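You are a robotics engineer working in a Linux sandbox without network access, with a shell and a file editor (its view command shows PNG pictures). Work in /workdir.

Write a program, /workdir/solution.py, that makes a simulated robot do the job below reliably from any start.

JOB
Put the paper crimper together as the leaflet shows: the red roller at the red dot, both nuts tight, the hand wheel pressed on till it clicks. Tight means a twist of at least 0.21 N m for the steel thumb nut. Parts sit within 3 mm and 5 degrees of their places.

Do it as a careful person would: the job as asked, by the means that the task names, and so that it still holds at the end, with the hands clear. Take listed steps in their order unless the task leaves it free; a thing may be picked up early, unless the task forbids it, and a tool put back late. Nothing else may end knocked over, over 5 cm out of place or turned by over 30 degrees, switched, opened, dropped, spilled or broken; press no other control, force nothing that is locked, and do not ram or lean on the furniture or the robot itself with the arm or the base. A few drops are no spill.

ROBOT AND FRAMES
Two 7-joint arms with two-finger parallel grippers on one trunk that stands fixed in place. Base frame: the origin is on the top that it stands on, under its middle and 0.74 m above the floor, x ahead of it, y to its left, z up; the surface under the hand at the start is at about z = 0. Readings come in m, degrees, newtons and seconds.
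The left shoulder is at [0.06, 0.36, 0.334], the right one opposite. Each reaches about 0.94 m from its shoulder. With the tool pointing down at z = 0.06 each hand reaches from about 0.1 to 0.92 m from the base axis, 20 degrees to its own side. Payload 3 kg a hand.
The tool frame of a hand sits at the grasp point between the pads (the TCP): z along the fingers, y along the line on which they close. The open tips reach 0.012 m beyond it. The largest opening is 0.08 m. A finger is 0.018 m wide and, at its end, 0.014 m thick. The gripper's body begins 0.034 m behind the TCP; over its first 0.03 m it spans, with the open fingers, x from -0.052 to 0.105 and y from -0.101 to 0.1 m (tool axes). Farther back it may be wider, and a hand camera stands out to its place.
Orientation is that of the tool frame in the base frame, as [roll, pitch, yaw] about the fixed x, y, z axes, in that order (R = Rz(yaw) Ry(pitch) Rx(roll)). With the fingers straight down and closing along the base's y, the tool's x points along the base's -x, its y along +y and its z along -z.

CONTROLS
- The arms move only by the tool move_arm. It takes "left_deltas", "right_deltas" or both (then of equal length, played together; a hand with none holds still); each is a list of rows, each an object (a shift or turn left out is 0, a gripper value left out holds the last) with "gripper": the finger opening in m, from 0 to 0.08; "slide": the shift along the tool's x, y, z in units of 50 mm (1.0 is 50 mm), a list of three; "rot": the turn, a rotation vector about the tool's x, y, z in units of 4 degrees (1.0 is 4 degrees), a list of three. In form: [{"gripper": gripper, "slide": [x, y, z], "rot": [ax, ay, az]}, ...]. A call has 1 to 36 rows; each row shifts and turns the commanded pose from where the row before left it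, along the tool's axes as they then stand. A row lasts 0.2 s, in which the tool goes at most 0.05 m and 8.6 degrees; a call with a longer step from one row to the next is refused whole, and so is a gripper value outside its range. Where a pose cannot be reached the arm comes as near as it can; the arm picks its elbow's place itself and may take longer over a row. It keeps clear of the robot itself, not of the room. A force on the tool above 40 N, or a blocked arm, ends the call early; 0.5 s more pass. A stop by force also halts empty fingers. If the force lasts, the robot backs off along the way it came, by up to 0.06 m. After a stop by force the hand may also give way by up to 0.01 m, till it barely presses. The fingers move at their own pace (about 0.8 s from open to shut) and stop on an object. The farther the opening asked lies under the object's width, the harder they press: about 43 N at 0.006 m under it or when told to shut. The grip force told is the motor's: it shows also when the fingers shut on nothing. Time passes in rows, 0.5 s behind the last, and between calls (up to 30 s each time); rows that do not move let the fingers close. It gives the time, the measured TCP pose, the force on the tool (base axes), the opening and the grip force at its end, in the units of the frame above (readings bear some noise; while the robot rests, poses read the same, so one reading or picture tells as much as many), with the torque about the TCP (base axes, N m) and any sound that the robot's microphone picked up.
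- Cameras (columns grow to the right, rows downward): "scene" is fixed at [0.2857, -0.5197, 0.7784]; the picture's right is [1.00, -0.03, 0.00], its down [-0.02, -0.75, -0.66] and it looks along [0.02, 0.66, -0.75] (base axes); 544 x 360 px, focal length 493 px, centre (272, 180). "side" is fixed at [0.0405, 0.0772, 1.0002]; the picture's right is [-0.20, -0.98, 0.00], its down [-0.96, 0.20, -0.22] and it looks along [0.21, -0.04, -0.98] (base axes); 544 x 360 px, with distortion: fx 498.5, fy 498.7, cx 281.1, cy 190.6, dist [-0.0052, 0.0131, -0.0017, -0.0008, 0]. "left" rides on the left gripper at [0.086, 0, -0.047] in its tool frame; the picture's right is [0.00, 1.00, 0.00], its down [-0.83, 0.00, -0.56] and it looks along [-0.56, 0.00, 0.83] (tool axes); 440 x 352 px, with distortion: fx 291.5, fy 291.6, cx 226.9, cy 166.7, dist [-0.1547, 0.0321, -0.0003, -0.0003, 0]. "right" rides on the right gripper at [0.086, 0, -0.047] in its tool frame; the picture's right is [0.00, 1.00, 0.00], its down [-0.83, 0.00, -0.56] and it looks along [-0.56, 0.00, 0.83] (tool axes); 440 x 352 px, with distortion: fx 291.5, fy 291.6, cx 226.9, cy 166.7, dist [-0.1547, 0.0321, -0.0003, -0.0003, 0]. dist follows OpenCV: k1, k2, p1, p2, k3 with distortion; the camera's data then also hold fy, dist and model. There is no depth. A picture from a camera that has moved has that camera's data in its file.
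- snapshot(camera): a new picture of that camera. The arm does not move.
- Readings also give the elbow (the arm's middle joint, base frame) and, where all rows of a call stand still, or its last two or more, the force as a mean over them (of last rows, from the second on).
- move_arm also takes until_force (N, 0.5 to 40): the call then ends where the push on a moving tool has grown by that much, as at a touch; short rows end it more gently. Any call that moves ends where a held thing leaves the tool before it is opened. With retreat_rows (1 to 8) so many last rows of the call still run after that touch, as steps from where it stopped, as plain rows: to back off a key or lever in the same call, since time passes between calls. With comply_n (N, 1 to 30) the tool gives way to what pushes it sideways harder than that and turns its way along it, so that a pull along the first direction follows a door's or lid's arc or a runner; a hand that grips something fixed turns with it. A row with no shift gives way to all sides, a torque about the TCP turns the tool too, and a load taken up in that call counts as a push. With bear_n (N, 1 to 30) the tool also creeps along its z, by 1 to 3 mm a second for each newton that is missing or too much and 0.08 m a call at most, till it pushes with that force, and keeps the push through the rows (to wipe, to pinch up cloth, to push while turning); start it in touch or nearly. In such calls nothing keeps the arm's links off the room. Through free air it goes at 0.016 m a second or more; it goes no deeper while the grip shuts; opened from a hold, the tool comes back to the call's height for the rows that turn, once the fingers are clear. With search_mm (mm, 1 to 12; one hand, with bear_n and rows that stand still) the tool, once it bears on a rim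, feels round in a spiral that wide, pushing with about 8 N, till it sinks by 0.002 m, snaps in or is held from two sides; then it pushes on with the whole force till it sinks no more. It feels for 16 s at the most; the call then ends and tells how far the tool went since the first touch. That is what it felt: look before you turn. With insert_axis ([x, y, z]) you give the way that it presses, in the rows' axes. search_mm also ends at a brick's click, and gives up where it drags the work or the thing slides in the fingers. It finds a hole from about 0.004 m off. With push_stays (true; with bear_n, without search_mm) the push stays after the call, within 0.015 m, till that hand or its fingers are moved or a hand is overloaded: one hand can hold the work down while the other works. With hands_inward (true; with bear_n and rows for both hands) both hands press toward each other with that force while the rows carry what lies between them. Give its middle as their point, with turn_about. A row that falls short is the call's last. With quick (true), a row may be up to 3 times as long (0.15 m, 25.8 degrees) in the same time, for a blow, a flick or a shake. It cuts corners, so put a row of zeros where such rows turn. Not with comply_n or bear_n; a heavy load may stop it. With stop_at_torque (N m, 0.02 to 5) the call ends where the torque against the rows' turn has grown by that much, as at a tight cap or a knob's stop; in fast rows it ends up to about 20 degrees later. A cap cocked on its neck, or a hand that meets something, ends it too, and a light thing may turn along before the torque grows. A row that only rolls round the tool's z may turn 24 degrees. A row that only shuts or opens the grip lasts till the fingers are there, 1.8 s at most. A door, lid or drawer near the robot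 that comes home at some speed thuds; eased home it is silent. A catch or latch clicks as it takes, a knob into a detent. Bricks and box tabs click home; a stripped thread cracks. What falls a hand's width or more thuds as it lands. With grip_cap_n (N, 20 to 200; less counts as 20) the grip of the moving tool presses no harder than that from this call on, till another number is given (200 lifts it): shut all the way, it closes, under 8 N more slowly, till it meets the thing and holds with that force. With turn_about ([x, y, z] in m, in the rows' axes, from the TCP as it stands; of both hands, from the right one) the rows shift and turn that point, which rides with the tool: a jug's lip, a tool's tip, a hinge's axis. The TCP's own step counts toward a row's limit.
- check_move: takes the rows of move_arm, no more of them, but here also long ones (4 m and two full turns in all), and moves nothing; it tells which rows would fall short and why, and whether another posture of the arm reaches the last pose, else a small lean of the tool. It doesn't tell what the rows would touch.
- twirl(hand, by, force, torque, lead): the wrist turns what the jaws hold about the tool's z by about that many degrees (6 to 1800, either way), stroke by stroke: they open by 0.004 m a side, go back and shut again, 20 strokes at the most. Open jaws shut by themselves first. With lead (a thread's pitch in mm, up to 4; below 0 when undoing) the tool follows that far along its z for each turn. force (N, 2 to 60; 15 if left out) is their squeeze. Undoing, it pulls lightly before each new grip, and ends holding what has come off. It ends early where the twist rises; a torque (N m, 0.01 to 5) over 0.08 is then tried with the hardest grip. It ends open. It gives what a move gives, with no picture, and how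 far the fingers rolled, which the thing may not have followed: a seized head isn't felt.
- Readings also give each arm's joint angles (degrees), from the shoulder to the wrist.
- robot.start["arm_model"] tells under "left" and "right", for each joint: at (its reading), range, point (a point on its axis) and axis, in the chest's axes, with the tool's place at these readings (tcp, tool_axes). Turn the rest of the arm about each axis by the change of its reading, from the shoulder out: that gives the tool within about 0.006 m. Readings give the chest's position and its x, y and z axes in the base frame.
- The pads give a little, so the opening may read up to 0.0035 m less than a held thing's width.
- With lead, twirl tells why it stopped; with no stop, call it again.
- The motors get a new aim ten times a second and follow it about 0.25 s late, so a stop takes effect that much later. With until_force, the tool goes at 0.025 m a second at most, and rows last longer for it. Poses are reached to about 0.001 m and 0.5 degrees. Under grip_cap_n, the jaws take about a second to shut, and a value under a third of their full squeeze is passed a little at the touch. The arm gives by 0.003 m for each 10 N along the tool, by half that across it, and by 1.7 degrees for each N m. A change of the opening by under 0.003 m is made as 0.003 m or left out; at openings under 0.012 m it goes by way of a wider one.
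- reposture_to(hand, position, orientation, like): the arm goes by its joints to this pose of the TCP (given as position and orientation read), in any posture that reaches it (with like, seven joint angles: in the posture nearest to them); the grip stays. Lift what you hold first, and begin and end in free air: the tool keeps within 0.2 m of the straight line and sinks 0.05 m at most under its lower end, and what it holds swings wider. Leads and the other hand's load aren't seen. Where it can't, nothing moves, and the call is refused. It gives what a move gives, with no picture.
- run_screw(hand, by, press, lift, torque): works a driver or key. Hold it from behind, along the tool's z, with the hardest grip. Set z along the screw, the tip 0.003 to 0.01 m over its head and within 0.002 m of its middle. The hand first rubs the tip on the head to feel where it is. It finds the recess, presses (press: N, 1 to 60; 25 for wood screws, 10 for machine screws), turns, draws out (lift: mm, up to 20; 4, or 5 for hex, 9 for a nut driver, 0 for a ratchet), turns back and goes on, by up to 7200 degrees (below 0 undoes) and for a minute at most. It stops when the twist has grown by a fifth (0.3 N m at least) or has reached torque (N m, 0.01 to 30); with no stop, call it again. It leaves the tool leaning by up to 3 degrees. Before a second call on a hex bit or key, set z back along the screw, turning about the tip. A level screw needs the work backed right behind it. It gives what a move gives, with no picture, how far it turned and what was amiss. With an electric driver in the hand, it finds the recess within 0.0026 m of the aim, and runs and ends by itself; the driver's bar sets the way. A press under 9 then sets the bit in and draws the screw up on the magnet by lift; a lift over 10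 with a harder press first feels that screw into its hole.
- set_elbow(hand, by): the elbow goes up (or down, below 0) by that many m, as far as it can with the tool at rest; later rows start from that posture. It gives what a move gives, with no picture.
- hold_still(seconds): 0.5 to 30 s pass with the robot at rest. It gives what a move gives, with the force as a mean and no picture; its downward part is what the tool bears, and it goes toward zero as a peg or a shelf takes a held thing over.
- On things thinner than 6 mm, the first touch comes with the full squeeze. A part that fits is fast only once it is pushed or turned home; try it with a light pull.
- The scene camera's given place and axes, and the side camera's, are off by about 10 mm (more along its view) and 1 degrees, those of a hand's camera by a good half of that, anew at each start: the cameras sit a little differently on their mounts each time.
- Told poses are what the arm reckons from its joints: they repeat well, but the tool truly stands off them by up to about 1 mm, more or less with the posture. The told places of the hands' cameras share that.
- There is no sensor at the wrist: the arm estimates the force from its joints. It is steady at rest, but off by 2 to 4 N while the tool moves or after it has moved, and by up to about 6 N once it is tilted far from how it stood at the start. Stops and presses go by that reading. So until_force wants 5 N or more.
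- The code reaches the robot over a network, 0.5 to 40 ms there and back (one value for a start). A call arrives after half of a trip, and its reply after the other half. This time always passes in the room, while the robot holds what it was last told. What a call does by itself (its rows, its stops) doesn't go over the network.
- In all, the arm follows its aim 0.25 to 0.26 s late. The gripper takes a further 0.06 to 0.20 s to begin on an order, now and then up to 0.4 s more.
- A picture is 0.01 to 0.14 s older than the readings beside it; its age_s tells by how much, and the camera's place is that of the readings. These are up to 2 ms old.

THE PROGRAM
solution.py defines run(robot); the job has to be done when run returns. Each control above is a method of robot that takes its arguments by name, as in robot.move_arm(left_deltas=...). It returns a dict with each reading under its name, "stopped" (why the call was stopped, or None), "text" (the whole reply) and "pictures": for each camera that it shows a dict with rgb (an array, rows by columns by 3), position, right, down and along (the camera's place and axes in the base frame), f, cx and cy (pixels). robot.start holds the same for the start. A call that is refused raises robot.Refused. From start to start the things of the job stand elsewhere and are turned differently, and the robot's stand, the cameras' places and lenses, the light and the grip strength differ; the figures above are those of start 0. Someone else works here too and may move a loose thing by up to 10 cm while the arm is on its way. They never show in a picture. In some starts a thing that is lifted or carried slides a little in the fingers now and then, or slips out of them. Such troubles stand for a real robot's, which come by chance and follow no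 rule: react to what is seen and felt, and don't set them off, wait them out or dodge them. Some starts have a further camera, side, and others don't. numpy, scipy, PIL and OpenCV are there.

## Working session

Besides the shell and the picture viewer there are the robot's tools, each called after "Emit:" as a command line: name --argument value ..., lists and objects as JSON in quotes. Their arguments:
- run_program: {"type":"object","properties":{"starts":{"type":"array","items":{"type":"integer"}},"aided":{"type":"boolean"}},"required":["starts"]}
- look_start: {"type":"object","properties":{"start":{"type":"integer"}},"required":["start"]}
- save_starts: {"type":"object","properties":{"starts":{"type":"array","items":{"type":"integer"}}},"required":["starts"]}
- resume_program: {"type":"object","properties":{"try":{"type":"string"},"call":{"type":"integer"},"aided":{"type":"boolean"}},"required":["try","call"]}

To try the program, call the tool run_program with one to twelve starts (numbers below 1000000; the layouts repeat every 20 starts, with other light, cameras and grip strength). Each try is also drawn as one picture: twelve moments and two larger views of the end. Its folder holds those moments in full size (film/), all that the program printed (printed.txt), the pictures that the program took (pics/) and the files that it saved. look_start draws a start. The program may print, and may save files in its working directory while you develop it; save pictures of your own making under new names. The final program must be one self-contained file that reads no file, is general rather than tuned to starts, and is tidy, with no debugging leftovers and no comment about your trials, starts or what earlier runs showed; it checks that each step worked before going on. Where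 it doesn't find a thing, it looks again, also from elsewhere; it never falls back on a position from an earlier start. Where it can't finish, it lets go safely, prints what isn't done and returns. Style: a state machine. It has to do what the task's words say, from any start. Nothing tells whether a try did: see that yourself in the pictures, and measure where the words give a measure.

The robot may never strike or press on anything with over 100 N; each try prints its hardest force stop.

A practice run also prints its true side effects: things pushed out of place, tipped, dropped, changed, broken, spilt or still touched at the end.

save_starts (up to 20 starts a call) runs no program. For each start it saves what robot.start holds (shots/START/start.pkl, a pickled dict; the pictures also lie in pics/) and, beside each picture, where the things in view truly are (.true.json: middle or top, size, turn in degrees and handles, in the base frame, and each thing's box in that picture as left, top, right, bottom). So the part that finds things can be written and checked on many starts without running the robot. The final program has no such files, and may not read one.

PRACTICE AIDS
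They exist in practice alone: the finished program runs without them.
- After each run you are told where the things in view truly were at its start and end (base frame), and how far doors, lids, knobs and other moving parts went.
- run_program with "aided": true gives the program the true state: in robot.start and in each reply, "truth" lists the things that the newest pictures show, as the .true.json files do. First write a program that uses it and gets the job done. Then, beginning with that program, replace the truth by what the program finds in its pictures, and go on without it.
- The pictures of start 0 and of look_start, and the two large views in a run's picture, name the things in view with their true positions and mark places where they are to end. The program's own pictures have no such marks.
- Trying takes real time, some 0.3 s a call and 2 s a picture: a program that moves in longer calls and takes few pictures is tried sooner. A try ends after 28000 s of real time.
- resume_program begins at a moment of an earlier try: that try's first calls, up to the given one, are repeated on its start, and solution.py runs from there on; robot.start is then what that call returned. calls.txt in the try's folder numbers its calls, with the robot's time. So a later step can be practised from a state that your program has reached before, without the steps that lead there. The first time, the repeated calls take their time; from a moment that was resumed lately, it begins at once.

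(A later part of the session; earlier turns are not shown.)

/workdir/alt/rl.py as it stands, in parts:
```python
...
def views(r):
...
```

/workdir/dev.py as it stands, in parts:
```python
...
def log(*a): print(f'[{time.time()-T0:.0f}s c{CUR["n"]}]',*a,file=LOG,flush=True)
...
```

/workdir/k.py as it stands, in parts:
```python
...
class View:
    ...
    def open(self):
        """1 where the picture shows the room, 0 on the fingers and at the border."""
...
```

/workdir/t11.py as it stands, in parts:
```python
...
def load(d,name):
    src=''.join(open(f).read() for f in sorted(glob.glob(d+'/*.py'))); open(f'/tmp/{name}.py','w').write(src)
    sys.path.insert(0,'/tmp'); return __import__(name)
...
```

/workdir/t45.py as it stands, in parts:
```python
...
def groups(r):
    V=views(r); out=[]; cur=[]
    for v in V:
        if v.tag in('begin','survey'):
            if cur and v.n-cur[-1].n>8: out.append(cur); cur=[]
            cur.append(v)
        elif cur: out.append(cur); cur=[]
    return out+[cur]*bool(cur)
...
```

Emit:
run_program --starts '[123,22,58,59,49,107,103,35]' --aided true

```text
start 123: the program ran to its end; ended at 236 s after 139 calls; force stops 0; side effects: none; picture: runs/063_start123/film.png
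truly, at the start (base frame, m): brass bush middle [0.275, 0.255, 0.008], turned -58.0 degrees; brass bush middle [0.472, 0.151, 0.008], turned 93.0 degrees; spacer sleeve middle [0.491, 0.42, 0.066], turned -98.0 degrees; idle roller middle [0.428, 0.267, 0.055], turned 3.0 degrees; brass bush middle [0.414, 0.144, 0.026], turned 54.0 degrees; brass bush middle [0.439, 0.189, 0.026], turned -82.0 degrees; spacer sleeve middle [0.491, -0.101, 0.066], turned -82.0 degrees; drive roller middle [0.472, 0.082, 0.062], turned -95.0 degrees; bearing plate middle [0.227, 0.289, 0.005], turned 80.0 degrees; steel thumb nut middle [0.349, 0.387, 0.009], turned -178.0 degrees; steel thumb nut middle [0.251, -0.007, 0.009], turned -79.0 degrees; hand wheel middle [0.499, 0.253, 0.014], turned -10.0 degrees; paper crimper leaflet middle [0.646, 0.189, 0.133], turned -89.0 degrees; parts block middle [0.456, -0.075, 0.022], turned -82.0 degrees; brass thumb nut middle [0.508, -0.23, 0.009], turned 90.0 degrees; parts block middle [0.456, 0.394, 0.022], turned -98.0 degrees
truly, at the end (base frame, m): brass bush middle [0.275, 0.255, 0.008], turned -58.0 degrees; brass bush middle [0.472, 0.151, 0.008], turned 93.0 degrees; spacer sleeve middle [0.491, 0.42, 0.066], turned -98.0 degrees; idle roller middle [0.409, 0.19, 0.062], turned 63.0 degrees; brass bush middle [0.408, 0.159, 0.019], turned 15.0 degrees; brass bush middle [0.408, 0.191, 0.019], turned -113.0 degrees; spacer sleeve middle [0.491, -0.101, 0.066], turned -82.0 degrees; drive roller middle [0.409, 0.159, 0.069], turned -96.0 degrees; bearing plate middle [0.227, 0.289, 0.005], turned 80.0 degrees; steel thumb nut middle [0.349, 0.387, 0.009], turned -178.0 degrees; steel thumb nut middle [0.251, -0.007, 0.009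], turned -79.0 degrees; hand wheel middle [0.499, 0.253, 0.014], turned -10.0 degrees; paper crimper leaflet middle [0.646, 0.189, 0.133], turned -89.0 degrees; parts block middle [0.456, 0.394, 0.022], turned -98.0 degrees; parts block middle [0.456, -0.075, 0.022], turned -82.0 degrees; heart tile middle [0.378, -0.183, 0.013], turned -86.0 degrees
lower bush: in place
lower bush: in place
red roller: in place
idle roller: in place

start 22: the program ran to its end; ended at 253 s after 131 calls; force stops 0; side effects: none; picture: runs/063_start22/film.png
truly, at the start (base frame, m): brass bush middle [0.294, 0.239, 0.008], turned -37.0 degrees; brass bush middle [0.311, 0.343, 0.008], turned -34.0 degrees; spacer sleeve middle [0.463, 0.335, 0.066], turned -73.0 degrees; idle roller middle [0.481, 0.276, 0.061], turned -73.0 degrees; brass bush middle [0.558, -0.193, 0.008], turned 5.0 degrees; brass bush middle [0.41, 0.109, 0.026], turned -33.0 degrees; spacer sleeve middle [0.476, -0.163, 0.066], turned -102.0 degrees; drive roller middle [0.489, -0.103, 0.068], turned -102.0 degrees; bearing plate middle [0.169, -0.02, 0.005], turned -156.0 degrees; steel thumb nut middle [0.472, 0.154, 0.009], turned -165.0 degrees; steel thumb nut middle [0.303, -0.048, 0.009], turned 103.0 degrees; hand wheel middle [0.494, 0.029, 0.014], turned 113.0 degrees; paper crimper leaflet middle [0.642, 0.076, 0.133], turned -90.0 degrees; parts block middle [0.443, 0.296, 0.022], turned -73.0 degrees; parts block middle [0.452, -0.127, 0.022], turned -102.0 degrees; heart tile middle [0.378, -0.283, 0.013], turned -86.0 degrees
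truly, at the end (base frame, m): brass bush middle [0.294, 0.239, 0.008], turned -37.0 degrees; brass bush middle [0.311, 0.343, 0.008], turned -34.0 degrees; spacer sleeve middle [0.463, 0.335, 0.066], turned -73.0 degrees; idle roller middle [0.409, 0.09, 0.062], turned -4.0 degrees; brass bush middle [0.408, 0.09, 0.019], turned -126.0 degrees; brass bush middle [0.408, 0.059, 0.019], turned 86.0 degrees; spacer sleeve middle [0.476, -0.163, 0.066], turned -102.0 degrees; drive roller middle [0.407, 0.059, 0.069], turned -101.0 degrees; bearing plate middle [0.169, -0.02, 0.005], turned -156.0 degrees; steel thumb nut middle [0.472, 0.154, 0.009], turned -165.0 degrees; steel thumb nut middle [0.303, -0.048, 0.009], turned 103.0 degrees; hand wheel middle [0.494, 0.029, 0.014], turned 113.0 degrees; paper crimper leaflet middle [0.642, 0.076, 0.133], turned -90.0 degrees; parts block middle [0.443, 0.296, 0.022], turned -73.0 degrees; parts block middle [0.452, -0.127, 0.022], turned -102.0 degrees; heart tile middle [0.378, -0.283, 0.013], turned -86.0 degrees
lower bush: in place
lower bush: in place
red roller: in place
idle roller: in place

start 58: the program ran to its end; ended at 261 s after 148 calls; force stops 0; side effects: none; picture: runs/063_start58/film.png
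truly, at the start (base frame, m): brass bush middle [0.289, 0.275, 0.008], turned -116.0 degrees; brass bush middle [0.497, 0.214, 0.008], turned 10.0 degrees; spacer sleeve middle [0.483, 0.342, 0.066], turned -87.0 degrees; idle roller middle [0.414, 0.206, 0.055], turned 110.0 degrees; brass bush middle [0.365, 0.02, 0.008], turned -20.0 degrees; brass bush middle [0.382, -0.036, 0.008], turned 86.0 degrees; spacer sleeve middle [0.471, -0.19, 0.066], turned -99.0 degrees; drive roller middle [0.44, -0.014, 0.062], turned -60.0 degrees; bearing plate middle [0.281, 0.125, 0.005], turned -76.0 degrees; steel thumb nut middle [0.344, 0.249, 0.009], turned -143.0 degrees; steel thumb nut middle [0.337, -0.056, 0.009], turned 22.0 degrees; hand wheel middle [0.48, 0.077, 0.014], turned -93.0 degrees; paper crimper leaflet middle [0.643, 0.111, 0.133], turned -88.0 degrees; parts block middle [0.445, -0.155, 0.022], turned -99.0 degrees; parts block middle [0.454, 0.31, 0.022], turned -87.0 degrees; heart tile middle [0.378, -0.283, 0.013], turned -86.0 degrees
truly, at the end (base frame, m): brass bush middle [0.408, 0.09, 0.019], turned 119.0 degrees; brass bush middle [0.497, 0.214, 0.008], turned 10.0 degrees; spacer sleeve middle [0.483, 0.342, 0.066], turned -87.0 degrees; idle roller middle [0.407, 0.09, 0.062], turned 172.0 degrees; brass bush middle [0.407, 0.059, 0.019], turned -164.0 degrees; brass bush middle [0.382, -0.036, 0.008], turned 86.0 degrees; spacer sleeve middle [0.471, -0.19, 0.066], turned -99.0 degrees; drive roller middle [0.407, 0.059, 0.069], turned -60.0 degrees; bearing plate middle [0.281, 0.125, 0.005], turned -76.0 degrees; steel thumb nut middle [0.344, 0.249, 0.009], turned -143.0 degrees; steel thumb nut middle [0.337, -0.056, 0.009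], turned 22.0 degrees; hand wheel middle [0.48, 0.077, 0.014], turned -93.0 degrees; paper crimper leaflet middle [0.643, 0.111, 0.133], turned -88.0 degrees; parts block middle [0.454, 0.31, 0.022], turned -87.0 degrees; parts block middle [0.445, -0.155, 0.022], turned -99.0 degrees; heart tile middle [0.378, -0.283, 0.013], turned -86.0 degrees
lower bush: in place
lower bush: in place
red roller: in place
idle roller: in place

start 59: the program ran to its end; ended at 2586 s after 1555 calls; force stops 0; side effects: none; picture: runs/063_start59/film.png
truly, at the start (base frame, m): brass bush middle [0.343, 0.305, 0.008], turned 116.0 degrees; brass bush middle [0.49, 0.234, 0.008], turned -4.0 degrees; spacer sleeve middle [0.486, 0.368, 0.066], turned -92.0 degrees; idle roller middle [0.458, 0.155, 0.055], turned 126.0 degrees; brass bush middle [0.356, 0.079, 0.008], turned 156.0 degrees; brass bush middle [0.31, 0.21, 0.008], turned -175.0 degrees; spacer sleeve middle [0.473, -0.107, 0.066], turned -94.0 degrees; drive roller middle [0.317, -0.023, 0.015], turned -94.0 degrees; bearing plate middle [0.247, 0.086, 0.005], turned -95.0 degrees; steel thumb nut middle [0.293, 0.256, 0.009], turned -106.0 degrees; steel thumb nut middle [0.26, -0.083, 0.009], turned 52.0 degrees; hand wheel middle [0.486, 0.031, 0.014], turned 77.0 degrees; paper crimper leaflet middle [0.639, 0.09, 0.133], turned -88.0 degrees; parts block middle [0.444, -0.074, 0.022], turned -94.0 degrees; parts block middle [0.454, 0.338, 0.022], turned -92.0 degrees; brass thumb nut middle [0.508, -0.28, 0.009], turned 90.0 degrees
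truly, at the end (base frame, m): brass bush middle [0.351, 0.05, 0.011], turned -77.0 degrees; brass bush middle [0.49, 0.234, 0.008], turned -4.0 degrees; spacer sleeve middle [0.486, 0.368, 0.066], turned -92.0 degrees; idle roller middle [0.408, 0.14, 0.062], turned -103.0 degrees; brass bush middle [0.408, 0.14, 0.019], turned -165.0 degrees; brass bush middle [0.31, 0.21, 0.008], turned -175.0 degrees; spacer sleeve middle [0.473, -0.107, 0.066], turned -95.0 degrees; drive roller middle [0.41, 0.108, 0.066], turned -93.0 degrees; bearing plate middle [0.247, 0.086, 0.005], turned -95.0 degrees; steel thumb nut middle [0.293, 0.256, 0.009], turned -106.0 degrees; steel thumb nut middle [0.26, -0.083, 0.009], turned 52.0 degrees; hand wheel middle [0.488, 0.029, 0.014], turned 77.0 degrees; paper crimper leaflet middle [0.639, 0.09, 0.133], turned -88.0 degrees; parts block middle [0.454, 0.338, 0.022], turned -92.0 degrees; parts block middle [0.445, -0.074, 0.022], turned -95.0 degrees; heart tile middle [0.378, -0.233, 0.013], turned -86.0 degrees
lower bush: in place
lower bush: in place
red roller: in place
verify: the idle roller is not in its place
red roller: in place
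choose: there is no way to bring the idle roller to its place
verify: the red roller is not in its place
red roller: in place
choose: there is no way to bring the idle roller to its place
red roller: in place
choose: there is no way to bring the idle roller to its place
red roller: in place
choose: there is no way to bring the idle roller to its place
red roller: in place
choose: there is no way to bring the idle roller to its place
red roller: in place
choose: there is no way to bring the idle roller to its place
choose: there is no way to bring the idle roller to its place
choose: there is no way to bring the idle roller to its place
choose: there is no way to bring the idle roller to its place
choose: there is no way to bring the idle roller to its place
choose: there is no way to bring the idle roller to its place
choose: there is no way to bring the idle roller to its place
choose: there is no way to bring the idle roller to its place
red roller: in place
choose: there is no way to bring the idle roller to its place
verify: the red roller is not in its place
verify: the red roller is not in its place
red roller: in place
choose: there is no way to bring the idle roller to its place
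red roller: in place
choose: there is no way to bring the idle roller to its place
red roller: in place
choose: there is no way to bring the idle roller to its place
grasp: the red roller slid in the fingers
red roller: in place
choose: there is no way to bring the idle roller to its place
verify: the red roller is not in its place
red roller: in place
choose: there is no way to bring the idle roller to its place
choose: there is no way to bring the idle roller to its place
verify: the red roller is not in its place
red roller: in place
idle roller: in place

start 49: the program ran to its end; ended at 385 s after 204 calls; force stops 0; side effects: none; picture: runs/063_start49/film.png
truly, at the start (base frame, m): brass bush middle [0.286, 0.323, 0.008], turned 129.0 degrees; brass bush middle [0.457, 0.019, 0.01], turned -60.0 degrees; spacer sleeve middle [0.417, 0.411, 0.066], turned -67.0 degrees; idle roller middle [0.491, 0.267, 0.055], turned -7.0 degrees; brass bush middle [0.407, 0.181, 0.026], turned 15.0 degrees; brass bush middle [0.3, -0.096, 0.018], turned -56.0 degrees; spacer sleeve middle [0.477, -0.079, 0.066], turned -88.0 degrees; drive roller middle [0.512, 0.091, 0.015], turned -11.0 degrees; bearing plate middle [0.284, -0.028, 0.005], turned 115.0 degrees; steel thumb nut middle [0.285, 0.253, 0.009], turned -106.0 degrees; steel thumb nut middle [0.412, 0.047, 0.009], turned 73.0 degrees; hand wheel middle [0.482, 0.137, 0.014], turned -147.0 degrees; paper crimper leaflet middle [0.639, 0.175, 0.133], turned -90.0 degrees; parts block middle [0.444, -0.05, 0.022], turned -88.0 degrees; parts block middle [0.4, 0.371, 0.022], turned -67.0 degrees
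truly, at the end (base frame, m): brass bush middle [0.286, 0.323, 0.008], turned 129.0 degrees; brass bush middle [0.457, 0.019, 0.01], turned -60.0 degrees; spacer sleeve middle [0.417, 0.411, 0.066], turned -67.0 degrees; idle roller middle [0.409, 0.191, 0.062], turned 63.0 degrees; brass bush middle [0.408, 0.16, 0.019], turned 33.0 degrees; brass bush middle [0.408, 0.191, 0.019], turned -166.0 degrees; spacer sleeve middle [0.477, -0.079, 0.066], turned -88.0 degrees; drive roller middle [0.409, 0.16, 0.069], turned -35.0 degrees; bearing plate middle [0.284, -0.028, 0.005], turned 115.0 degrees; steel thumb nut middle [0.285, 0.253, 0.009], turned -106.0 degrees; steel thumb nut middle [0.412, 0.047, 0.009], turned 73.0 degrees; hand wheel middle [0.482, 0.138, 0.014], turned -148.0 degrees; parts block middle [0.4, 0.371, 0.022], turned -67.0 degrees; paper crimper leaflet middle [0.639, 0.175, 0.133], turned -90.0 degrees; parts block middle [0.444, -0.05, 0.022], turned -88.0 degrees; heart tile middle [0.378, -0.183, 0.013], turned -86.0 degrees
lower bush: in place
lower bush: in place
red roller: in place
idle roller: in place

start 107: the program ran to its end; ended at 351 s after 181 calls; force stops 0; side effects: none; picture: runs/063_start107/film.png
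truly, at the start (base frame, m): brass bush middle [0.307, 0.115, 0.008], turned 106.0 degrees; brass bush middle [0.31, 0.241, 0.008], turned 10.0 degrees; spacer sleeve middle [0.476, 0.311, 0.066], turned -91.0 degrees; idle roller middle [0.58, 0.37, 0.055], turned -168.0 degrees; brass bush middle [0.287, 0.177, 0.008], turned -121.0 degrees; brass bush middle [0.238, -0.084, 0.008], turned 175.0 degrees; spacer sleeve middle [0.452, -0.182, 0.066], turned -100.0 degrees; drive roller middle [0.487, -0.028, 0.015], turned -90.0 degrees; bearing plate middle [0.255, 0.306, 0.005], turned -102.0 degrees; steel thumb nut middle [0.334, 0.162, 0.009], turned 168.0 degrees; steel thumb nut middle [0.256, -0.038, 0.009], turned 58.0 degrees; hand wheel middle [0.488, 0.139, 0.014], turned -105.0 degrees; parts block middle [0.444, 0.281, 0.022], turned -91.0 degrees; paper crimper leaflet middle [0.641, 0.07, 0.133], turned -89.0 degrees; parts block middle [0.427, -0.147, 0.022], turned -100.0 degrees; brass thumb nut middle [0.508, -0.33, 0.009], turned 90.0 degrees
truly, at the end (base frame, m): brass bush middle [0.408, 0.091, 0.019], turned -15.0 degrees; brass bush middle [0.25, 0.183, 0.008], turned 10.0 degrees; spacer sleeve middle [0.476, 0.311, 0.066], turned -91.0 degrees; idle roller middle [0.409, 0.091, 0.062], turned 82.0 degrees; brass bush middle [0.408, 0.059, 0.019], turned 3.0 degrees; brass bush middle [0.238, -0.084, 0.008], turned 175.0 degrees; spacer sleeve middle [0.452, -0.182, 0.066], turned -100.0 degrees; drive roller middle [0.408, 0.059, 0.069], turned -19.0 degrees; bearing plate middle [0.255, 0.306, 0.005], turned -102.0 degrees; steel thumb nut middle [0.334, 0.162, 0.009], turned 168.0 degrees; steel thumb nut middle [0.256, -0.038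, 0.009], turned 58.0 degrees; hand wheel middle [0.488, 0.139, 0.014], turned -105.0 degrees; paper crimper leaflet middle [0.644, 0.07, 0.133], turned -89.0 degrees; parts block middle [0.444, 0.281, 0.022], turned -91.0 degrees; parts block middle [0.427, -0.147, 0.022], turned -100.0 degrees; heart tile middle [0.378, -0.283, 0.013], turned -86.0 degrees
lower bush: in place
grasp: the fingers did not get the bush
lower bush: in place
red roller: in place
idle roller: in place

start 103: the program ran to its end; ended at 291 s after 171 calls; force stops 0; side effects: none; picture: runs/063_start103/film.png
truly, at the start (base frame, m): brass bush middle [0.275, 0.255, 0.008], turned -58.0 degrees; brass bush middle [0.472, 0.151, 0.008], turned 93.0 degrees; spacer sleeve middle [0.491, 0.42, 0.066], turned -98.0 degrees; idle roller middle [0.428, 0.267, 0.055], turned 3.0 degrees; brass bush middle [0.414, 0.144, 0.026], turned 54.0 degrees; brass bush middle [0.439, 0.189, 0.026], turned -82.0 degrees; spacer sleeve middle [0.491, -0.101, 0.066], turned -82.0 degrees; drive roller middle [0.472, 0.082, 0.062], turned -95.0 degrees; bearing plate middle [0.227, 0.289, 0.005], turned 80.0 degrees; steel thumb nut middle [0.349, 0.387, 0.009], turned -178.0 degrees; steel thumb nut middle [0.251, -0.007, 0.009], turned -79.0 degrees; hand wheel middle [0.499, 0.253, 0.014], turned -10.0 degrees; paper crimper leaflet middle [0.646, 0.189, 0.133], turned -89.0 degrees; parts block middle [0.456, 0.394, 0.022], turned -98.0 degrees; parts block middle [0.456, -0.075, 0.022], turned -82.0 degrees
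truly, at the end (base frame, m): brass bush middle [0.275, 0.255, 0.008], turned -58.0 degrees; brass bush middle [0.472, 0.151, 0.008], turned 93.0 degrees; spacer sleeve middle [0.491, 0.42, 0.066], turned -98.0 degrees; idle roller middle [0.407, 0.191, 0.062], turned 63.0 degrees; brass bush middle [0.408, 0.16, 0.019], turned 15.0 degrees; brass bush middle [0.407, 0.191, 0.019], turned -85.0 degrees; spacer sleeve middle [0.491, -0.101, 0.066], turned -82.0 degrees; drive roller middle [0.408, 0.16, 0.069], turned -101.0 degrees; bearing plate middle [0.227, 0.289, 0.005], turned 80.0 degrees; steel thumb nut middle [0.349, 0.387, 0.009], turned -178.0 degrees; steel thumb nut middle [0.251, -0.007, 0.009], turned -79.0 degrees; hand wheel middle [0.499, 0.253, 0.014], turned -10.0 degrees; paper crimper leaflet middle [0.646, 0.189, 0.133], turned -89.0 degrees; parts block middle [0.456, 0.394, 0.022], turned -98.0 degrees; parts block middle [0.456, -0.075, 0.022], turned -82.0 degrees; heart tile middle [0.378, -0.183, 0.013], turned -86.0 degrees
approach: the bush is no longer where it was
lower bush: in place
lower bush: in place
red roller: in place
idle roller: in place

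start 35: the program ran to its end; ended at 439 s after 227 calls; force stops 0; side effects: none; picture: runs/063_start35/film.png
truly, at the start (base frame, m): brass bush middle [0.183, 0.08, 0.008], turned -61.0 degrees; brass bush middle [0.494, 0.243, 0.008], turned 102.0 degrees; spacer sleeve middle [0.377, 0.362, 0.066], turned -77.0 degrees; idle roller middle [0.391, 0.302, 0.061], turned -77.0 degrees; brass bush middle [0.335, -0.071, 0.008], turned -28.0 degrees; brass bush middle [0.276, 0.008, 0.018], turned 41.0 degrees; spacer sleeve middle [0.468, -0.085, 0.066], turned -87.0 degrees; drive roller middle [0.569, -0.033, 0.015], turned -87.0 degrees; bearing plate middle [0.226, 0.013, 0.005], turned -18.0 degrees; steel thumb nut middle [0.204, 0.225, 0.009], turned 3.0 degrees; steel thumb nut middle [0.48, 0.064, 0.009], turned -16.0 degrees; hand wheel middle [0.478, 0.158, 0.014], turned -75.0 degrees; parts block middle [0.436, -0.056, 0.022], turned -87.0 degrees; paper crimper leaflet middle [0.638, 0.248, 0.133], turned -93.0 degrees; parts block middle [0.354, 0.325, 0.022], turned -77.0 degrees; brass thumb nut middle [0.508, -0.28, 0.009], turned 90.0 degrees
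truly, at the end (base frame, m): brass bush middle [0.183, 0.08, 0.008], turned -61.0 degrees; brass bush middle [0.408, 0.14, 0.019], turned -18.0 degrees; spacer sleeve middle [0.377, 0.362, 0.066], turned -77.0 degrees; idle roller middle [0.408, 0.141, 0.062], turned -7.0 degrees; brass bush middle [0.254, -0.093, 0.008], turned -27.0 degrees; brass bush middle [0.408, 0.109, 0.019], turned 114.0 degrees; spacer sleeve middle [0.468, -0.085, 0.066], turned -87.0 degrees; drive roller middle [0.409, 0.109, 0.069], turned 1.0 degrees; bearing plate middle [0.226, 0.013, 0.005], turned -18.0 degrees; steel thumb nut middle [0.204, 0.225, 0.009], turned 3.0 degrees; steel thumb nut middle [0.48, 0.064, 0.009], turned -16.0 degrees; hand wheel middle [0.478, 0.158, 0.014], turned -75.0 degrees; parts block middle [0.354, 0.325, 0.022], turned -77.0 degrees; parts block middle [0.436, -0.056, 0.022], turned -87.0 degrees; paper crimper leaflet middle [0.64, 0.249, 0.133], turned -92.0 degrees; heart tile middle [0.378, -0.233, 0.013], turned -86.0 degrees
lower bush: in place
approach: the bush is no longer where it was
lower bush: in place
red roller: in place
idle roller: in place
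```

```bash
cd /workdir && for s in 123 22 58 59 49 107 103 35; do echo "== $s"; sed 's/  */ /g' runs/063_start$s/log.txt | grep "INJECTED\|sag\|over seat" | cut -c1-60 | awk '{printf "%s | ", $0} END{print ""}' | sed 's/\[[0-9]*s c[0-9]*\]//g' | cut -c1-520; done; sed 's/  */ /g' runs/063_start59/log.txt | awk '/PLAN.*idle roller/{f=1} f' | cut -c1-200 | head -90
```

```text
== 123
 sag 0.0 [0.6 0.4 0. ] |  over seat [-0.5 -0.1 0.5] |  sag -0.5 [ 0.3 1.1 -0.1] |  over seat [-0.6 -0.8 -0.1] |  sag -1.0 [-0.8 -0. 0.1] |  INJECTED error [-1.8 1.6 0. ] |  sag -2.0 [ 1.6 -1.8 0.2] |  over seat [-0.2 2.3 -0.2] |  sag 0.0 [-0.5 0. -0.5] |  INJECTED error [-1.7 1.3 0. ] |  sag 0.0 [ 1.6 -1.8 -0.6] |  over seat [-0.8 1.8 -0.1] | 
== 22
 over seat [-0.3 -0.2 -0.3] |  over seat [-0.2 -0.2 0. ] |  sag -0.5 [-1.1 0.6 -0.3] |  INJECTED error [1.9 0.7 0. ] |  sag 1.0 [-3.7 -0.7 0.1] |  sag 1.5 [-3.9 -0.4 0.1] |  over seat [2.3 1. 0.3] |  sag -0.5 [-1.5 0.2 0.2] |  INJECTED error [-2.1 0.4 0. ] |  over seat [0.3 1.4 0. ] | 
== 58
 sag -0.5 [0.5 0.5 0.2] |  over seat [-0.3 0. 0. ] |  over seat [-0.1 0.1 0.2] |  sag -0.5 [-0.5 -0.4 0.3] |  INJECTED error [1.7 2.9 0. ] |  sag 0.0 [-1.8 -3.3 -0. ] |  sag 0.0 [-1.8 -2.6 0.2] |  sag 0.0 [-1.9 -3.3 -0. ] |  sag 0.0 [-2.1 -3. -0. ] |  sag 0.0 [-1.9 -3. -0.1] |  sag 0.0 [-1.7 -3. -0.1] |  sag 0.0 [-2. -2.7 0.1] |  over seat [ 0.2 3.4 -0.1] |  sag -0.5 [-1.2 0.5 0.2] |  INJECTED error [ 2.5 -0.7 0. ] |  over seat [0.3 0.2 1. ] | 
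== 59
 over seat [ 0.3 1. -0.2] |  over seat [0.2 0.2 0.2] |  sag -0.5 [ 0.2 -0.6 0. ] |  INJECTED error [0.5 2.8 0. ] |  over seat [0. 1.5 1.5] |  sag 0.5 [-0.1 -0.3 -0. ] |  INJECTED error [ 3.4 -0. 0. ] |  sag 0.0 [-3.3 -0.9 -0. ] |  sag 0.0 [-3.5 -1.3 -0.2] |  sag 0.0 [-4.6 -1.5 -0. ] |  sag 0.0 [-3.7 -1.9 -0.3] |  sag 0.0 [-3.5 -2. -0.3] |  sag 0.0 [-4.3 -2.9 -0.2] |  sag 0.0 [-4.1 -2.2 -0.5] |  sag 0.0 [-4.5 -2.9 -0.1] |  sag 0.0 [-4.8 -3.3 -0.1] |  sag 0.0 [-5. -3.2 -0.1] |  sag 0.0 [-5.5 -3.4 0.1] |  sag 0.0 [-5.
== 49
 over seat [-0.3 0.3 -0. ] |  sag 0.0 [0.7 0.1 0.4] |  over seat [-0.9 0.1 -0.3] |  sag -0.5 [-0.2 -0.4 0.1] |  sag -1.0 [-0.2 0.6 -0.7] |  INJECTED error [-1.9 -0.6 0. ] |  sag -0.5 [2.4 0.8 0.5] |  sag -0.5 [2.6 0.1 0.5] |  sag -1.0 [2.4 0.4 0.5] |  over seat [-1.9 0.8 -0.5] |  sag -0.5 [-0.5 -0.2 0.4] |  INJECTED error [-1.3 -2.5 0. ] |  over seat [0. 1. 0.3] | 
== 107
 over seat [-0.1 0.4 -0.3] |  over seat [0. 0.4 0.1] |  sag -2.0 [-0.5 -0.6 0.5] |  INJECTED error [-0.1 -2.8 0. ] |  over seat [-0. -0.9 1.7] |  sag -1.5 [ 0. -0.5 0.4] |  INJECTED error [-1.3 -1.8 0. ] |  over seat [-0.1 -0.7 -0.2] | 
== 103
 sag 0.0 [-0.3 0.4 -0.2] |  over seat [-0.9 -1. -0.2] |  over seat [ 0.6 -0.7 0.2] |  sag -0.5 [ 0.3 0.3 -0.5] |  INJECTED error [ 2. -1.7 0. ] |  sag 0.0 [-1.6 1.6 -0.2] |  sag 0.0 [-2.1 2.1 -0.2] |  over seat [1. 0.1 0.7] |  sag -1.0 [0. 0.7 0.3] |  INJECTED error [ 1.8 -1. 0. ] |  over seat [ 0.6 -0.2 0.3] | 
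== 35
 over seat [ 0.4 0.2 -0.1] |  over seat [0.2 0.2 0.1] |  sag 0.5 [ 0.9 -0. 0.7] |  sag -1.5 [0.7 0.1 0.6] |  INJECTED error [-1.7 1.4 0. ] |  over seat [-0.4 1.3 0.2] |  sag -0.5 [ 1.2 -0.6 0.2] |  INJECTED error [ 1.3 -2.9 0. ] |  sag 0.0 [-1.1 2.4 0. ] |  sag 0.0 [-1.5 2.8 0. ] |  sag 0.0 [-1. 2.4 -0.2] |  sag 0.0 [-1. 1.9 -0.2] |  over seat [ 2.2 -1. 0.2] | 
[620s c118] PLAN 1s right idle roller[458.1 154.1 55. ] t0 s0.55 -> ('idle roller', 15.5) cost 0.2 hold [ 0. 0. 49.] | yaw-0 pit-0 o22 c0.0 | yaw70 pit-0 o22 c0.0
[620s c118] approach
[621s c120] move_ r [405.5 105.3 222.3] w38.2 F [-0.7, 0.4, 2.2] 
[622s c121] repos r [467.6 104.3 230.2] w38.2 F [-1.0, -0.6, 1.3] 
[622s c122] repos r [457.8 154.4 187.2] w38.2 F [-1.8, 0.6, 0.6] 
[622s c123] move_ r [458. 154.3 186.9] w22.1 F [-1.3, 1.1, 0.8] 
[624s c126] move_ r [458.6 154.1 148.7] w22.1 F [-1.1, 0.6, 0.8] {'until_force': 15} 
[626s c127] err [ 0.5 -0.3 0. ]
[626s c127] grasp
[626s c128] move_ r [458.6 154.3 125.9] w22.1 F [-2.0, 1.2, 1.9] 
[627s c129] move_ r [458.7 155.3 103.3] w22.1 F [-0.9, 0.2, 1.3] {'until_force': 10} 
[628s c130] move_ r [458.7 155.3 103.4] w7.5 F [-0.9, 0.2, 1.5] 
[629s c131] move_ r [458.3 155.2 127.3] w7.5 F [-1.6, -0.2, -0.2] {'until_force': 15} 
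[631s c132] sag 0.5 [-0.1 -0.3 -0. ]
[631s c132] carry
[632s c134] move_ r [457.6 155.1 279.1] w7.5 F [-1.3, 0.7, -0.9] 
[634s c135] repos r [408.2 139.6 278.3] w7.5 F [-0.9, -0.6, -1.0] 
[634s c135] INJECTED error [ 3.4 -0. 0. ]
[634s c135] insert
[636s c137] move_ r [407.9 140.1 225.7] w7.5 F [-1.4, 0.3, 0.0] {'until_force': 15} 
[637s c138] move_ r [404.5 139.5 212.7] w7.5 F [-1.9, 1.2, 0.3] {'until_force': 15} 
[638s c139] move_ r [404.5 143.8 200.1] w7.5 F [-1.3, 0.9, -0.3] {'until_force': 7} 
[639s c140] move_ r [404.6 144.2 164.8] w7.5 F [-1.6, 0.4, -1.3] {'until_force': 7} 
[640s c141] move_ r [404.8 139.7 145.8] w7.5 F [-2.3, -0.3, 0.3] {'until_force': 7} 
[642s c142] move_ r [404.9 140. 130.3] w7.5 F [-1.3, 0.5, -0.1] {'until_force': 7} row 11 (right hand): the force on the tool changed by as much as was asked; the commanded pose now 
[643s c143] sag 0.0 [-3.3 -0.9 -0. ]
[644s c144] move_ r [404.1 141. 138.8] w7.5 F [-0.9, 0.2, -1.3] {'until_force': 15} 
[645s c145] move_ r [404.1 141.4 130.5] w7.5 F [-1.6, 0.0, 0.7] {'until_force': 7} row 8 (right hand): the force on the tool changed by as much as was asked; the commanded pose now l 
[646s c146] sag 0.0 [-3.5 -1.3 -0.2]
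[647s c147] move_ r [406.9 139.9 138.7] w7.5 F [-2.0, 0.1, -0.7] {'until_force': 15} 
[649s c148] move_ r [407.2 140.5 130.3] w7.5 F [-1.0, 1.2, 1.2] {'until_force': 7} row 7 (right hand): the force on the tool changed by as much as was asked; the commanded pose now l 
[651s c149] sag 0.0 [-4.6 -1.5 -0. ]
[653s c150] move_ r [402.3 140.5 138.6] w7.5 F [-1.0, 0.1, 0.2] {'until_force': 15} 
[654s c151] move_ r [402.3 141. 130.6] w7.5 F [-1.4, 1.1, 2.0] {'until_force': 7} row 6 (right hand): the force on the tool changed by as much as was asked; the commanded pose now l 
[656s c152] sag 0.0 [-3.7 -1.9 -0.3]
[657s c153] move_ r [406. 137.8 138.8] w7.5 F [-1.2, 0.6, -0.1] {'until_force': 15} 
[659s c154] move_ r [406.2 139.1 130.6] w7.5 F [-1.8, 0.6, 1.0] {'until_force': 7} row 8 (right hand): the force on the tool changed by as much as was asked; the commanded pose now l 
[660s c155] sag 0.0 [-3.5 -2. -0.3]
[661s c156] move_ r [403.4 138. 138.6] w7.5 F [-0.9, 0.4, 0.1] {'until_force': 15} 
[663s c157] move_ r [403. 138.1 130.5] w7.5 F [-2.2, -0.9, 0.7] {'until_force': 7} row 8 (right hand): the force on the tool changed by as much as was asked; the commanded pose now l 
[665s c158] sag 0.0 [-4.3 -2.9 -0.2]
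[666s c159] move_ r [405. 138.3 138.6] w7.5 F [-2.2, 0.2, 0.1] {'until_force': 15} 
[668s c160] move_ r [404.7 138.3 130.8] w7.5 F [-2.3, 0.6, 1.9] {'until_force': 7} row 7 (right hand): the force on the tool changed by as much as was asked; the commanded pose now l 
[669s c161] sag 0.0 [-4.1 -2.2 -0.5]
[670s c162] move_ r [404.8 142.7 138.7] w7.5 F [-2.5, 0.2, 0.1] {'until_force': 15} 
[672s c163] move_ r [405.1 143. 130.4] w7.5 F [-1.4, 0.6, 2.4] {'until_force': 7} row 8 (right hand): the force on the tool changed by as much as was asked; the commanded pose now l 
[673s c164] sag 0.0 [-4.5 -2.9 -0.1]
[675s c165] move_ r [405.7 142.2 138.1] w7.5 F [-2.4, -0.9, -0.5] {'until_force': 15} 
[676s c166] move_ r [406.5 143.4 130.4] w7.5 F [-2.0, 0.5, 2.1] {'until_force': 7} row 6 (right hand): the force on the tool changed by as much as was asked; the commanded pose now l 
[677s c167] sag 0.0 [-4.8 -3.3 -0.1]
[678s c168] move_ r [402.1 142.4 138. ] w7.5 F [-2.0, 0.6, 0.0] {'until_force': 15} 
[681s c169] move_ r [402.6 143.3 130.4] w7.5 F [-1.7, 0.5, 1.2] {'until_force': 7} row 7 (right hand): the force on the tool changed by as much as was asked; the commanded pose now l 
[681s c170] sag 0.0 [-5. -3.2 -0.1]
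[683s c171] move_ r [408. 141.3 138.4] w7.5 F [-3.0, -0.9, -0.6] {'until_force': 15} 
[684s c172] move_ r [408.2 141.5 130.2] w7.5 F [-2.0, 1.4, 2.6] {'until_force': 7} row 7 (right hand): the force on the tool changed by as much as was asked; the commanded pose now l 
[686s c173] sag 0.0 [-5.5 -3.4 0.1]
[687s c174] move_ r [400.9 141.1 138.1] w7.5 F [-1.6, -0.3, 0.8] {'until_force': 15} 
[689s c175] move_ r [400.9 141.9 130.4] w7.5 F [-2.7, 0.7, 1.1] {'until_force': 7} row 7 (right hand): the force on the tool changed by as much as was asked; the commanded pose now l 
[690s c176] sag 0.0 [-5.2 -3.8 -0.1]
[692s c177] move_ r [408.7 139.2 138.7] w7.5 F [-2.4, -0.6, 0.5] {'until_force': 15} 
[693s c178] move_ r [408.3 139.6 130.2] w7.5 F [-1.7, 0.1, 2.3] {'until_force': 7} row 8 (right hand): the force on the tool changed by as much as was asked; the commanded pose now l 
[695s c179] sag 0.0 [-5.6 -4.5 0.1]
[696s c180] move_ r [401. 139.4 138.6] w7.5 F [-2.3, 0.6, 0.2] {'until_force': 15} 
[698s c181] move_ r [401.6 139.8 121. ] w7.5 F [-1.1, 1.2, 2.0] {'until_force': 7} row 12 (right hand): the force on the tool changed by as much as was asked; the commanded pose now 
[699s c182] sag 0.0 [-4.9 -4.5 0.3]
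[700s c183] move_ r [407.8 137.6 128.8] w7.5 F [-1.4, 0.3, 0.3] {'until_force': 15} 
[702s c184] move_ r [407.2 138.2 121.2] w7.5 F [-2.1, 1.9, 0.7] {'until_force': 7} row 7 (right hand): the force on the tool changed by as much as was asked; the commanded pose now l 
[703s c185] sag 0.0 [-5.5 -5.2 0.1]
[705s c186] move_ r [402. 136.5 129.1] w7.5 F [-1.7, -0.3, 0.3] {'until_force': 15} 
[706s c187] move_ r [401.7 137.5 121. ] w7.5 F [-1.4, 1.2, 1.5] {'until_force': 7} row 8 (right hand): the force on the tool changed by as much as was asked; the commanded pose now l 
[707s c188] sag 0.0 [-5. -5.4 0.3]
[708s c189] move_ r [406.6 135.7 128.9] w7.5 F [-2.4, 0.4, -0.5] {'until_force': 15} 
[709s c190] move_ r [407.1 136.5 120.8] w7.5 F [-2.0, 0.6, 0.9] {'until_force': 7} row 7 (right hand): the force on the tool changed by as much as was asked; the commanded pose now l 
[710s c191] sag 27.0 [-5.4 -5.3 0.5]
[710s c191] over seat [ 2.4 -3.4 10.5]
[710s c191] release
[711s c192] move_ r [407.1 136.5 120.8] w21.6 F [-1.7, 0.7, 0.9] 
[712s c193] move_ r [406.9 136.1 165.2] w21.6 F [-2.0, -0.2, 0.7] {'until_force': 15} 
[712s c193] verify
[713s c194] seating 0.07 idle roller[408. 139.7 62. ] t0 s0.55 1
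[714s c196] move_ r [407. 137. 187.4] w21.6 F [-2.1, -0.1, 0.8] 
[715s c197] repos r [424. 139.5 197. ] w21.6 F [-1.3, 0.1, 0.3] 
[717s c200] repos r [408. 115.8 236.8] w21.6 F [-2.3, 1.0, 0.1] 
[719s c203] repos r [391.6 139.4 196.2] w21.6 F [-2.5, 0.3, 1.5] 
[720s c205] seating 0.08 idle roller[408. 139.7 62. ] t0 s0.55 4
[720s c205] SETBACK the idle roller is not in its place
[720s c205] recover
[720s c205] survey
[720s c206] repos r [ 319.6 -150.6 314.7] w21.6 F [-2.1, 1.4, 0.1] 
[721s c207] move_ r [ 320. -150.1 315. ] w79.8 F [-3.4, 1.1, 0.6] 
```

```bash
cd /workdir && grep "seating\|walls\|PLAN\|SETBACK\|true seat" runs/063_start59/log.txt | sed 's/  */ /g; s/walls.*dot True//; s/plate\[[^;]*;//; s/sleeve\[[^;]*;//g; s/nut\[[^;]*;//g; s/hand wheel\[[^;]*;//' | awk '/SETBACK/{f=1} f' | cut -c1-260 | head -32; python - <<'E'
import pickle,numpy as np
np.set_printoptions(precision=1,suppress=True)
V=pickle.load(open('runs/063_start59/views.pkl','rb')); last=None
for v in V:
    if 190<=v['n']<=420:
        t=[(x['name'][:5],tuple(np.round(np.array(x['centre'])*1e3).astype(int).tolist()),x.get('tilt')) for x in v['truth'] or [] if x['name'] in('idle roller','drive roller') or x['name']=='brass bush' and x['centre'][1]<.2]
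        if t!=last and len(t)>2: print(v['n'],v['tag'],t)
        last=t
E
```

```text
[720s c205] SETBACK the idle roller is not in its place
[766s c225] seating 0.01 red roller[408. 108.7 69. ] t0 s1.00 9
[778s c235] seating 0.01 red roller[408. 108.7 69. ] t0 s1.00 12
[800s c235]  base [408. 124.2 9. ] 90.0     bush[310.2 209. 8. ] t0 s0.65; bush[490. 232.7 8. ] t0 s0.61;   idle roller[516.4 136.5 15. ] t90 s0.51; red roller[445.5 62. 31.1] t108 s0.27
[805s c235] PLAN 5s left red roller[445.5 62. 31.1] t108 s0.27 -> ('red roller', -15.5) cost 8.3 hold [-19. 0. 6.7] | yaw132 pit20 o44 c1.5 | yaw170 pit-88 o44 c4.0
[840s c251]  base [408. 124.2 9. ] 90.0     bush[310.2 209. 8. ] t0 s0.65; bush[490. 232.7 8. ] t0 s0.61;   idle roller[516.4 136.5 15. ] t90 s0.51; red roller[445.1 63.2 33. ] t90 s0.54
[846s c251] PLAN 6s right red roller[445.1 63.2 33. ] t90 s0.54 -> ('red roller', -15.5) cost 5.3 hold [14.6 0. 20.7] | yaw-49 pit-40 o44 c1.8 | yaw180 pit50 o44 c2.0
[875s c274] seating 0.43 red roller[408. 108.7 69. ] t0 s0.54 1
[875s c274] true seat [ 2. 1.3 -3. ] 0
[903s c292]  base [408. 124.2 9. ] 90.0     bush[310.2 209. 8. ] t0 s0.65; bush[490. 232.7 8. ] t0 s0.61;   idle roller[516. 136.9 15. ] t90 s0.55
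[914s c292] SETBACK there is no way to bring the idle roller to its place
[932s c316] seating 0.00 red roller[408. 108.7 69. ] t0 s1.00 9
[938s c327] seating 0.00 red roller[408. 108.7 69. ] t0 s1.00 12
[940s c327]  base [408. 124.2 9. ] 90.0     bush[310.4 208.9 8. ] t0 s0.65; bush[490.2 232.7 8. ] t0 s0.61;   idle roller[516.2 136.3 15. ] t90 s0.55; red roller[410.6 109.6 66. ] t0 s0.58
[943s c327] PLAN 3s right red roller[410.6 109.6 66. ] t0 s0.58 -> ('red roller', -15.5) cost 0.2 hold [ 0. 0. 47.] | yaw-0 pit-0 o22 c0.0 | yaw-0 pit-0 o22 c0.0
[960s c348] seating 0.00 red roller[408. 108.7 69. ] t0 s0.58 1
[964s c359] seating 0.00 red roller[408. 108.7 69. ] t0 s0.58 4
[964s c359] SETBACK the red roller is not in its place
[977s c379]  base [408. 124.2 9. ] 90.0     bush[310.2 209. 8. ] t0 s0.65; bush[490.1 232.8 8. ] t0 s0.61;   idle roller[516.5 136.8 15. ] t90 s0.55; red roller[406.1 107.6 66. ] t0 s0.59
[979s c379] PLAN 2s right red roller[406.1 107.6 66. ] t0 s0.59 -> ('red roller', -15.5) cost 0.2 hold [ 0. 0. 47.] | yaw-0 pit-0 o22 c0.0 | yaw-0 pit-0 o22 c0.0
[999s c400] seating 0.54 red roller[408. 108.7 69. ] t0 s0.59 1
[999s c400] true seat [ 2. -0.7 -3. ] 0
[1007s c400] SETBACK there is no way to bring the idle roller to its place
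[1023s c422] seating 0.00 red roller[408. 108.7 69. ] t0 s1.00 9
[1029s c433] seating 0.00 red roller[408. 108.7 69. ] t0 s1.00 12
[1032s c433]  base [408. 124.2 9. ] 90.0     bush[310.3 208.9 8. ] t0 s0.65; bush[490.1 232.6 8. ] t0 s0.61;   idle roller[516.2 136.3 15. ] t90 s0.55; red roller[410.6 107.6 66. ] t0 s0.59
[1036s c433] PLAN 4s right red roller[410.6 107.6 66. ] t0 s0.59 -> ('red roller', -15.5) cost 0.2 hold [ 0. 0. 47.] | yaw-0 pit-0 o22 c0.0 | yaw-0 pit-0 o22 c0.0
[1054s c454] seating 0.54 red roller[408. 108.7 69. ] t0 s0.59 1
[1054s c454] true seat [ 2. -0.7 -3. ] 0
[1063s c454] SETBACK there is no way to bring the idle roller to its place
[1079s c476] seating 0.00 red roller[408. 108.7 69. ] t0 s1.00 9
[1085s c487] seating 0.00 red roller[408. 108.7 69. ] t0 s1.00 12
191 insert [('brass', (409, 106, 32), 90), ('idle ', (405, 131, 73), 7), ('brass', (408, 141, 19), 0), ('drive', (445, 64, 33), 90)]
194 verify [('brass', (409, 106, 32), 90), ('idle ', (516, 137, 15), 90), ('brass', (408, 141, 19), 0), ('drive', (445, 64, 33), 90)]
264 grasp [('brass', (408, 105, 57), 90), ('idle ', (516, 137, 15), 90), ('brass', (408, 141, 19), 0), ('drive', (445, 64, 57), 90)]
274 verify [('brass', (351, 50, 11), 90), ('idle ', (516, 137, 15), 90), ('brass', (408, 141, 19), 0), ('drive', (410, 110, 66), 0)]
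338 grasp [('brass', (351, 50, 11), 90), ('idle ', (516, 137, 15), 90), ('brass', (408, 141, 19), 0), ('drive', (410, 109, 90), 0)]
348 verify [('brass', (351, 50, 11), 90), ('idle ', (516, 137, 15), 90), ('brass', (408, 141, 19), 0), ('drive', (406, 108, 66), 0)]
390 grasp [('brass', (351, 50, 11), 90), ('idle ', (516, 137, 15), 90), ('brass', (408, 141, 19), 0), ('drive', (406, 108, 90), 0)]
400 verify [('brass', (351, 50, 11), 90), ('idle ', (516, 137, 15), 90), ('brass', (408, 141, 19), 0), ('drive', (410, 108, 66), 0)]
```

View /workdir/runs/063_start59/film.png

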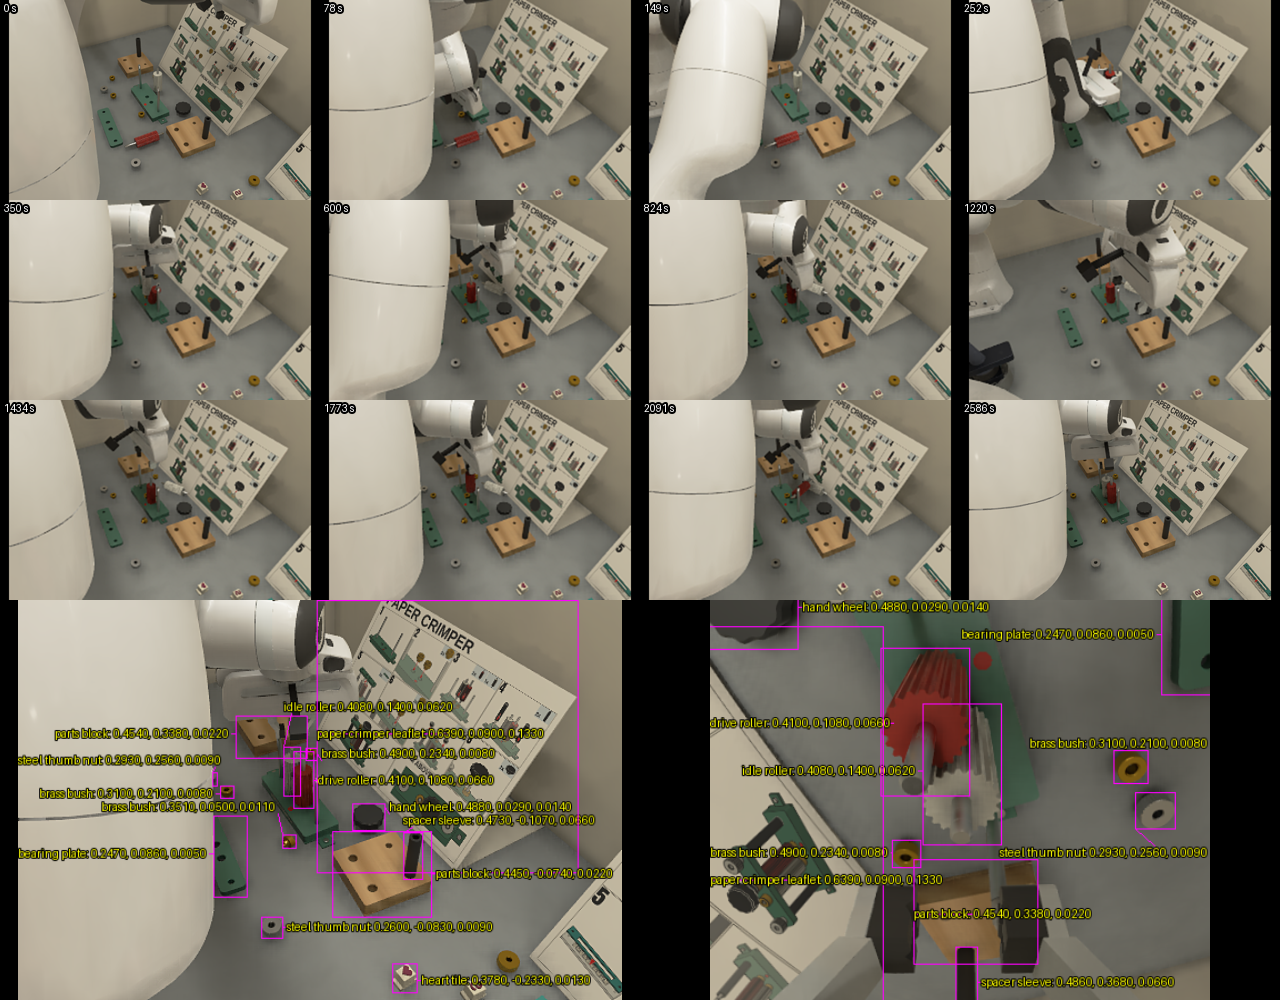

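```bash
cd /workdir && python - <<'E'
import glob,re,collections
for f in sorted(glob.glob('runs/0[3-6]*/log.txt')):
    if '/06' in f and '/060' not in f: continue
    L=open(f).read().split('\n'); lab=None
    for i,l in enumerate(L):
        m=re.search(r"PLAN.*-> \('([a-z ]+)'.*hold (\[.*?\]) \|.*\| (.*)",l)
        if m: lab=m.group(1); hold=re.sub(' +',' ',m.group(2)); put=m.group(3)
        if re.search(r'\] insert$',l) and lab and 'roller' in lab:
            j=i+1; seg=[]
            while j<len(L) and not re.search(r'\] [a-z_]+$',L[j]): seg.append(L[j]); j+=1
            if any('search_mm' in s for s in seg):
                zs=[(re.search(r'\[\s*([-\d.]+)\s+([-\d.]+)\s+([-\d.]+)\s*\]',s.split('move_')[1]).groups(),'S' if 'search' in s else '') for s in seg if 'move_' in s][2:]
                print(f[5:-8],lab,hold,put,' '.join(f"{s}({z[0]},{z[1]},{z[2]})" for z,s in zs))
E
```

```text
032_start9 red roller [-18.8 0. 5.6] yaw180 pit-82 o44 c3.3 (405.1,160.,111.6) S(409.3,159.5,92.)
034_start14 red roller [ 0. 0. 47.] yaw-0 pit-0 o22 c0.0 (408.4,60.2,145.9) S(410.3,59.7,143.6) (411.4,59.8,144.6) S(414.9,56.9,125.8) (415.,57.,125.8) S(410.3,54.7,123.5)
034_start14 red roller [-17.8 0. 9.6] yaw170 pit-70 o44 c2.7 (405.4,60.5,119.) S(406.3,60.2,118.5) (406.4,60.,118.6) S(402.4,68.5,100.3) (402.4,68.5,100.3) S(399.3,62.8,99.5) (399.,63.2,99.5)
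034_start14 red roller [-19. 0. 4.4] yaw170 pit-86 o44 c3.1 (405.7,60.7,117.6) S(404.2,65.9,99.8) (404.,65.9,99.9) S(403.7,64.,95.2)
041_start49 idle roller [ 0. 0. 49.] yaw70 pit-0 o22 c0.0 (408.2,190.3,180.5) S(408.4,190.6,110.4)
045_start22 red roller [13.7 0. 19.2] yaw180 pit46 o44 c1.5 (413.4,58.8,115.3) S(413.6,59.9,95.4)
045_start22 idle roller [ 0. 0. 49.] yaw70 pit-0 o22 c0.0 (409.,90.3,180.7) S(408.4,91.6,180.2) (409.4,91.2,180.3) S(410.7,96.5,179.2) (410.9,96.3,178.1) S(406.4,95.6,130.5) (405.9,95.3,130.5)
045_start58 idle roller [ 0. 0. 49.] yaw70 pit-0 o22 c0.0 (408.9,90.2,179.5) S(408.3,90.7,110.8)
046_start59 idle roller [ 0. 0. 49.] yaw70 pit-0 o22 c0.0 (407.7,140.5,180.4) S(407.8,142.1,110.3)
049_start206 red roller [-18.8 0. 11.3] yaw160 pit-82 o44 c5.6 (351.9,62.6,113.6) S(347.9,64.,93.5)
059_start109 red roller [ 5.7 0. 14.6] yaw-170 pit54 o44 c3.6 (416.1,161.2,96.2) S(416.9,161.5,96.1) (416.8,161.4,96.1) S(422.6,162.7,82.1)
059_start44 red roller [ 0. 0. 47.] yaw-0 pit-0 o22 c0.0 (408.,59.8,136.2) S(406.8,58.9,116.9)
060_start107 red roller [13.9 0. 16.2] yaw-10 pit66 o44 c5.4 (396.9,61.3,109.6) S(393.6,60.4,90.5)
```

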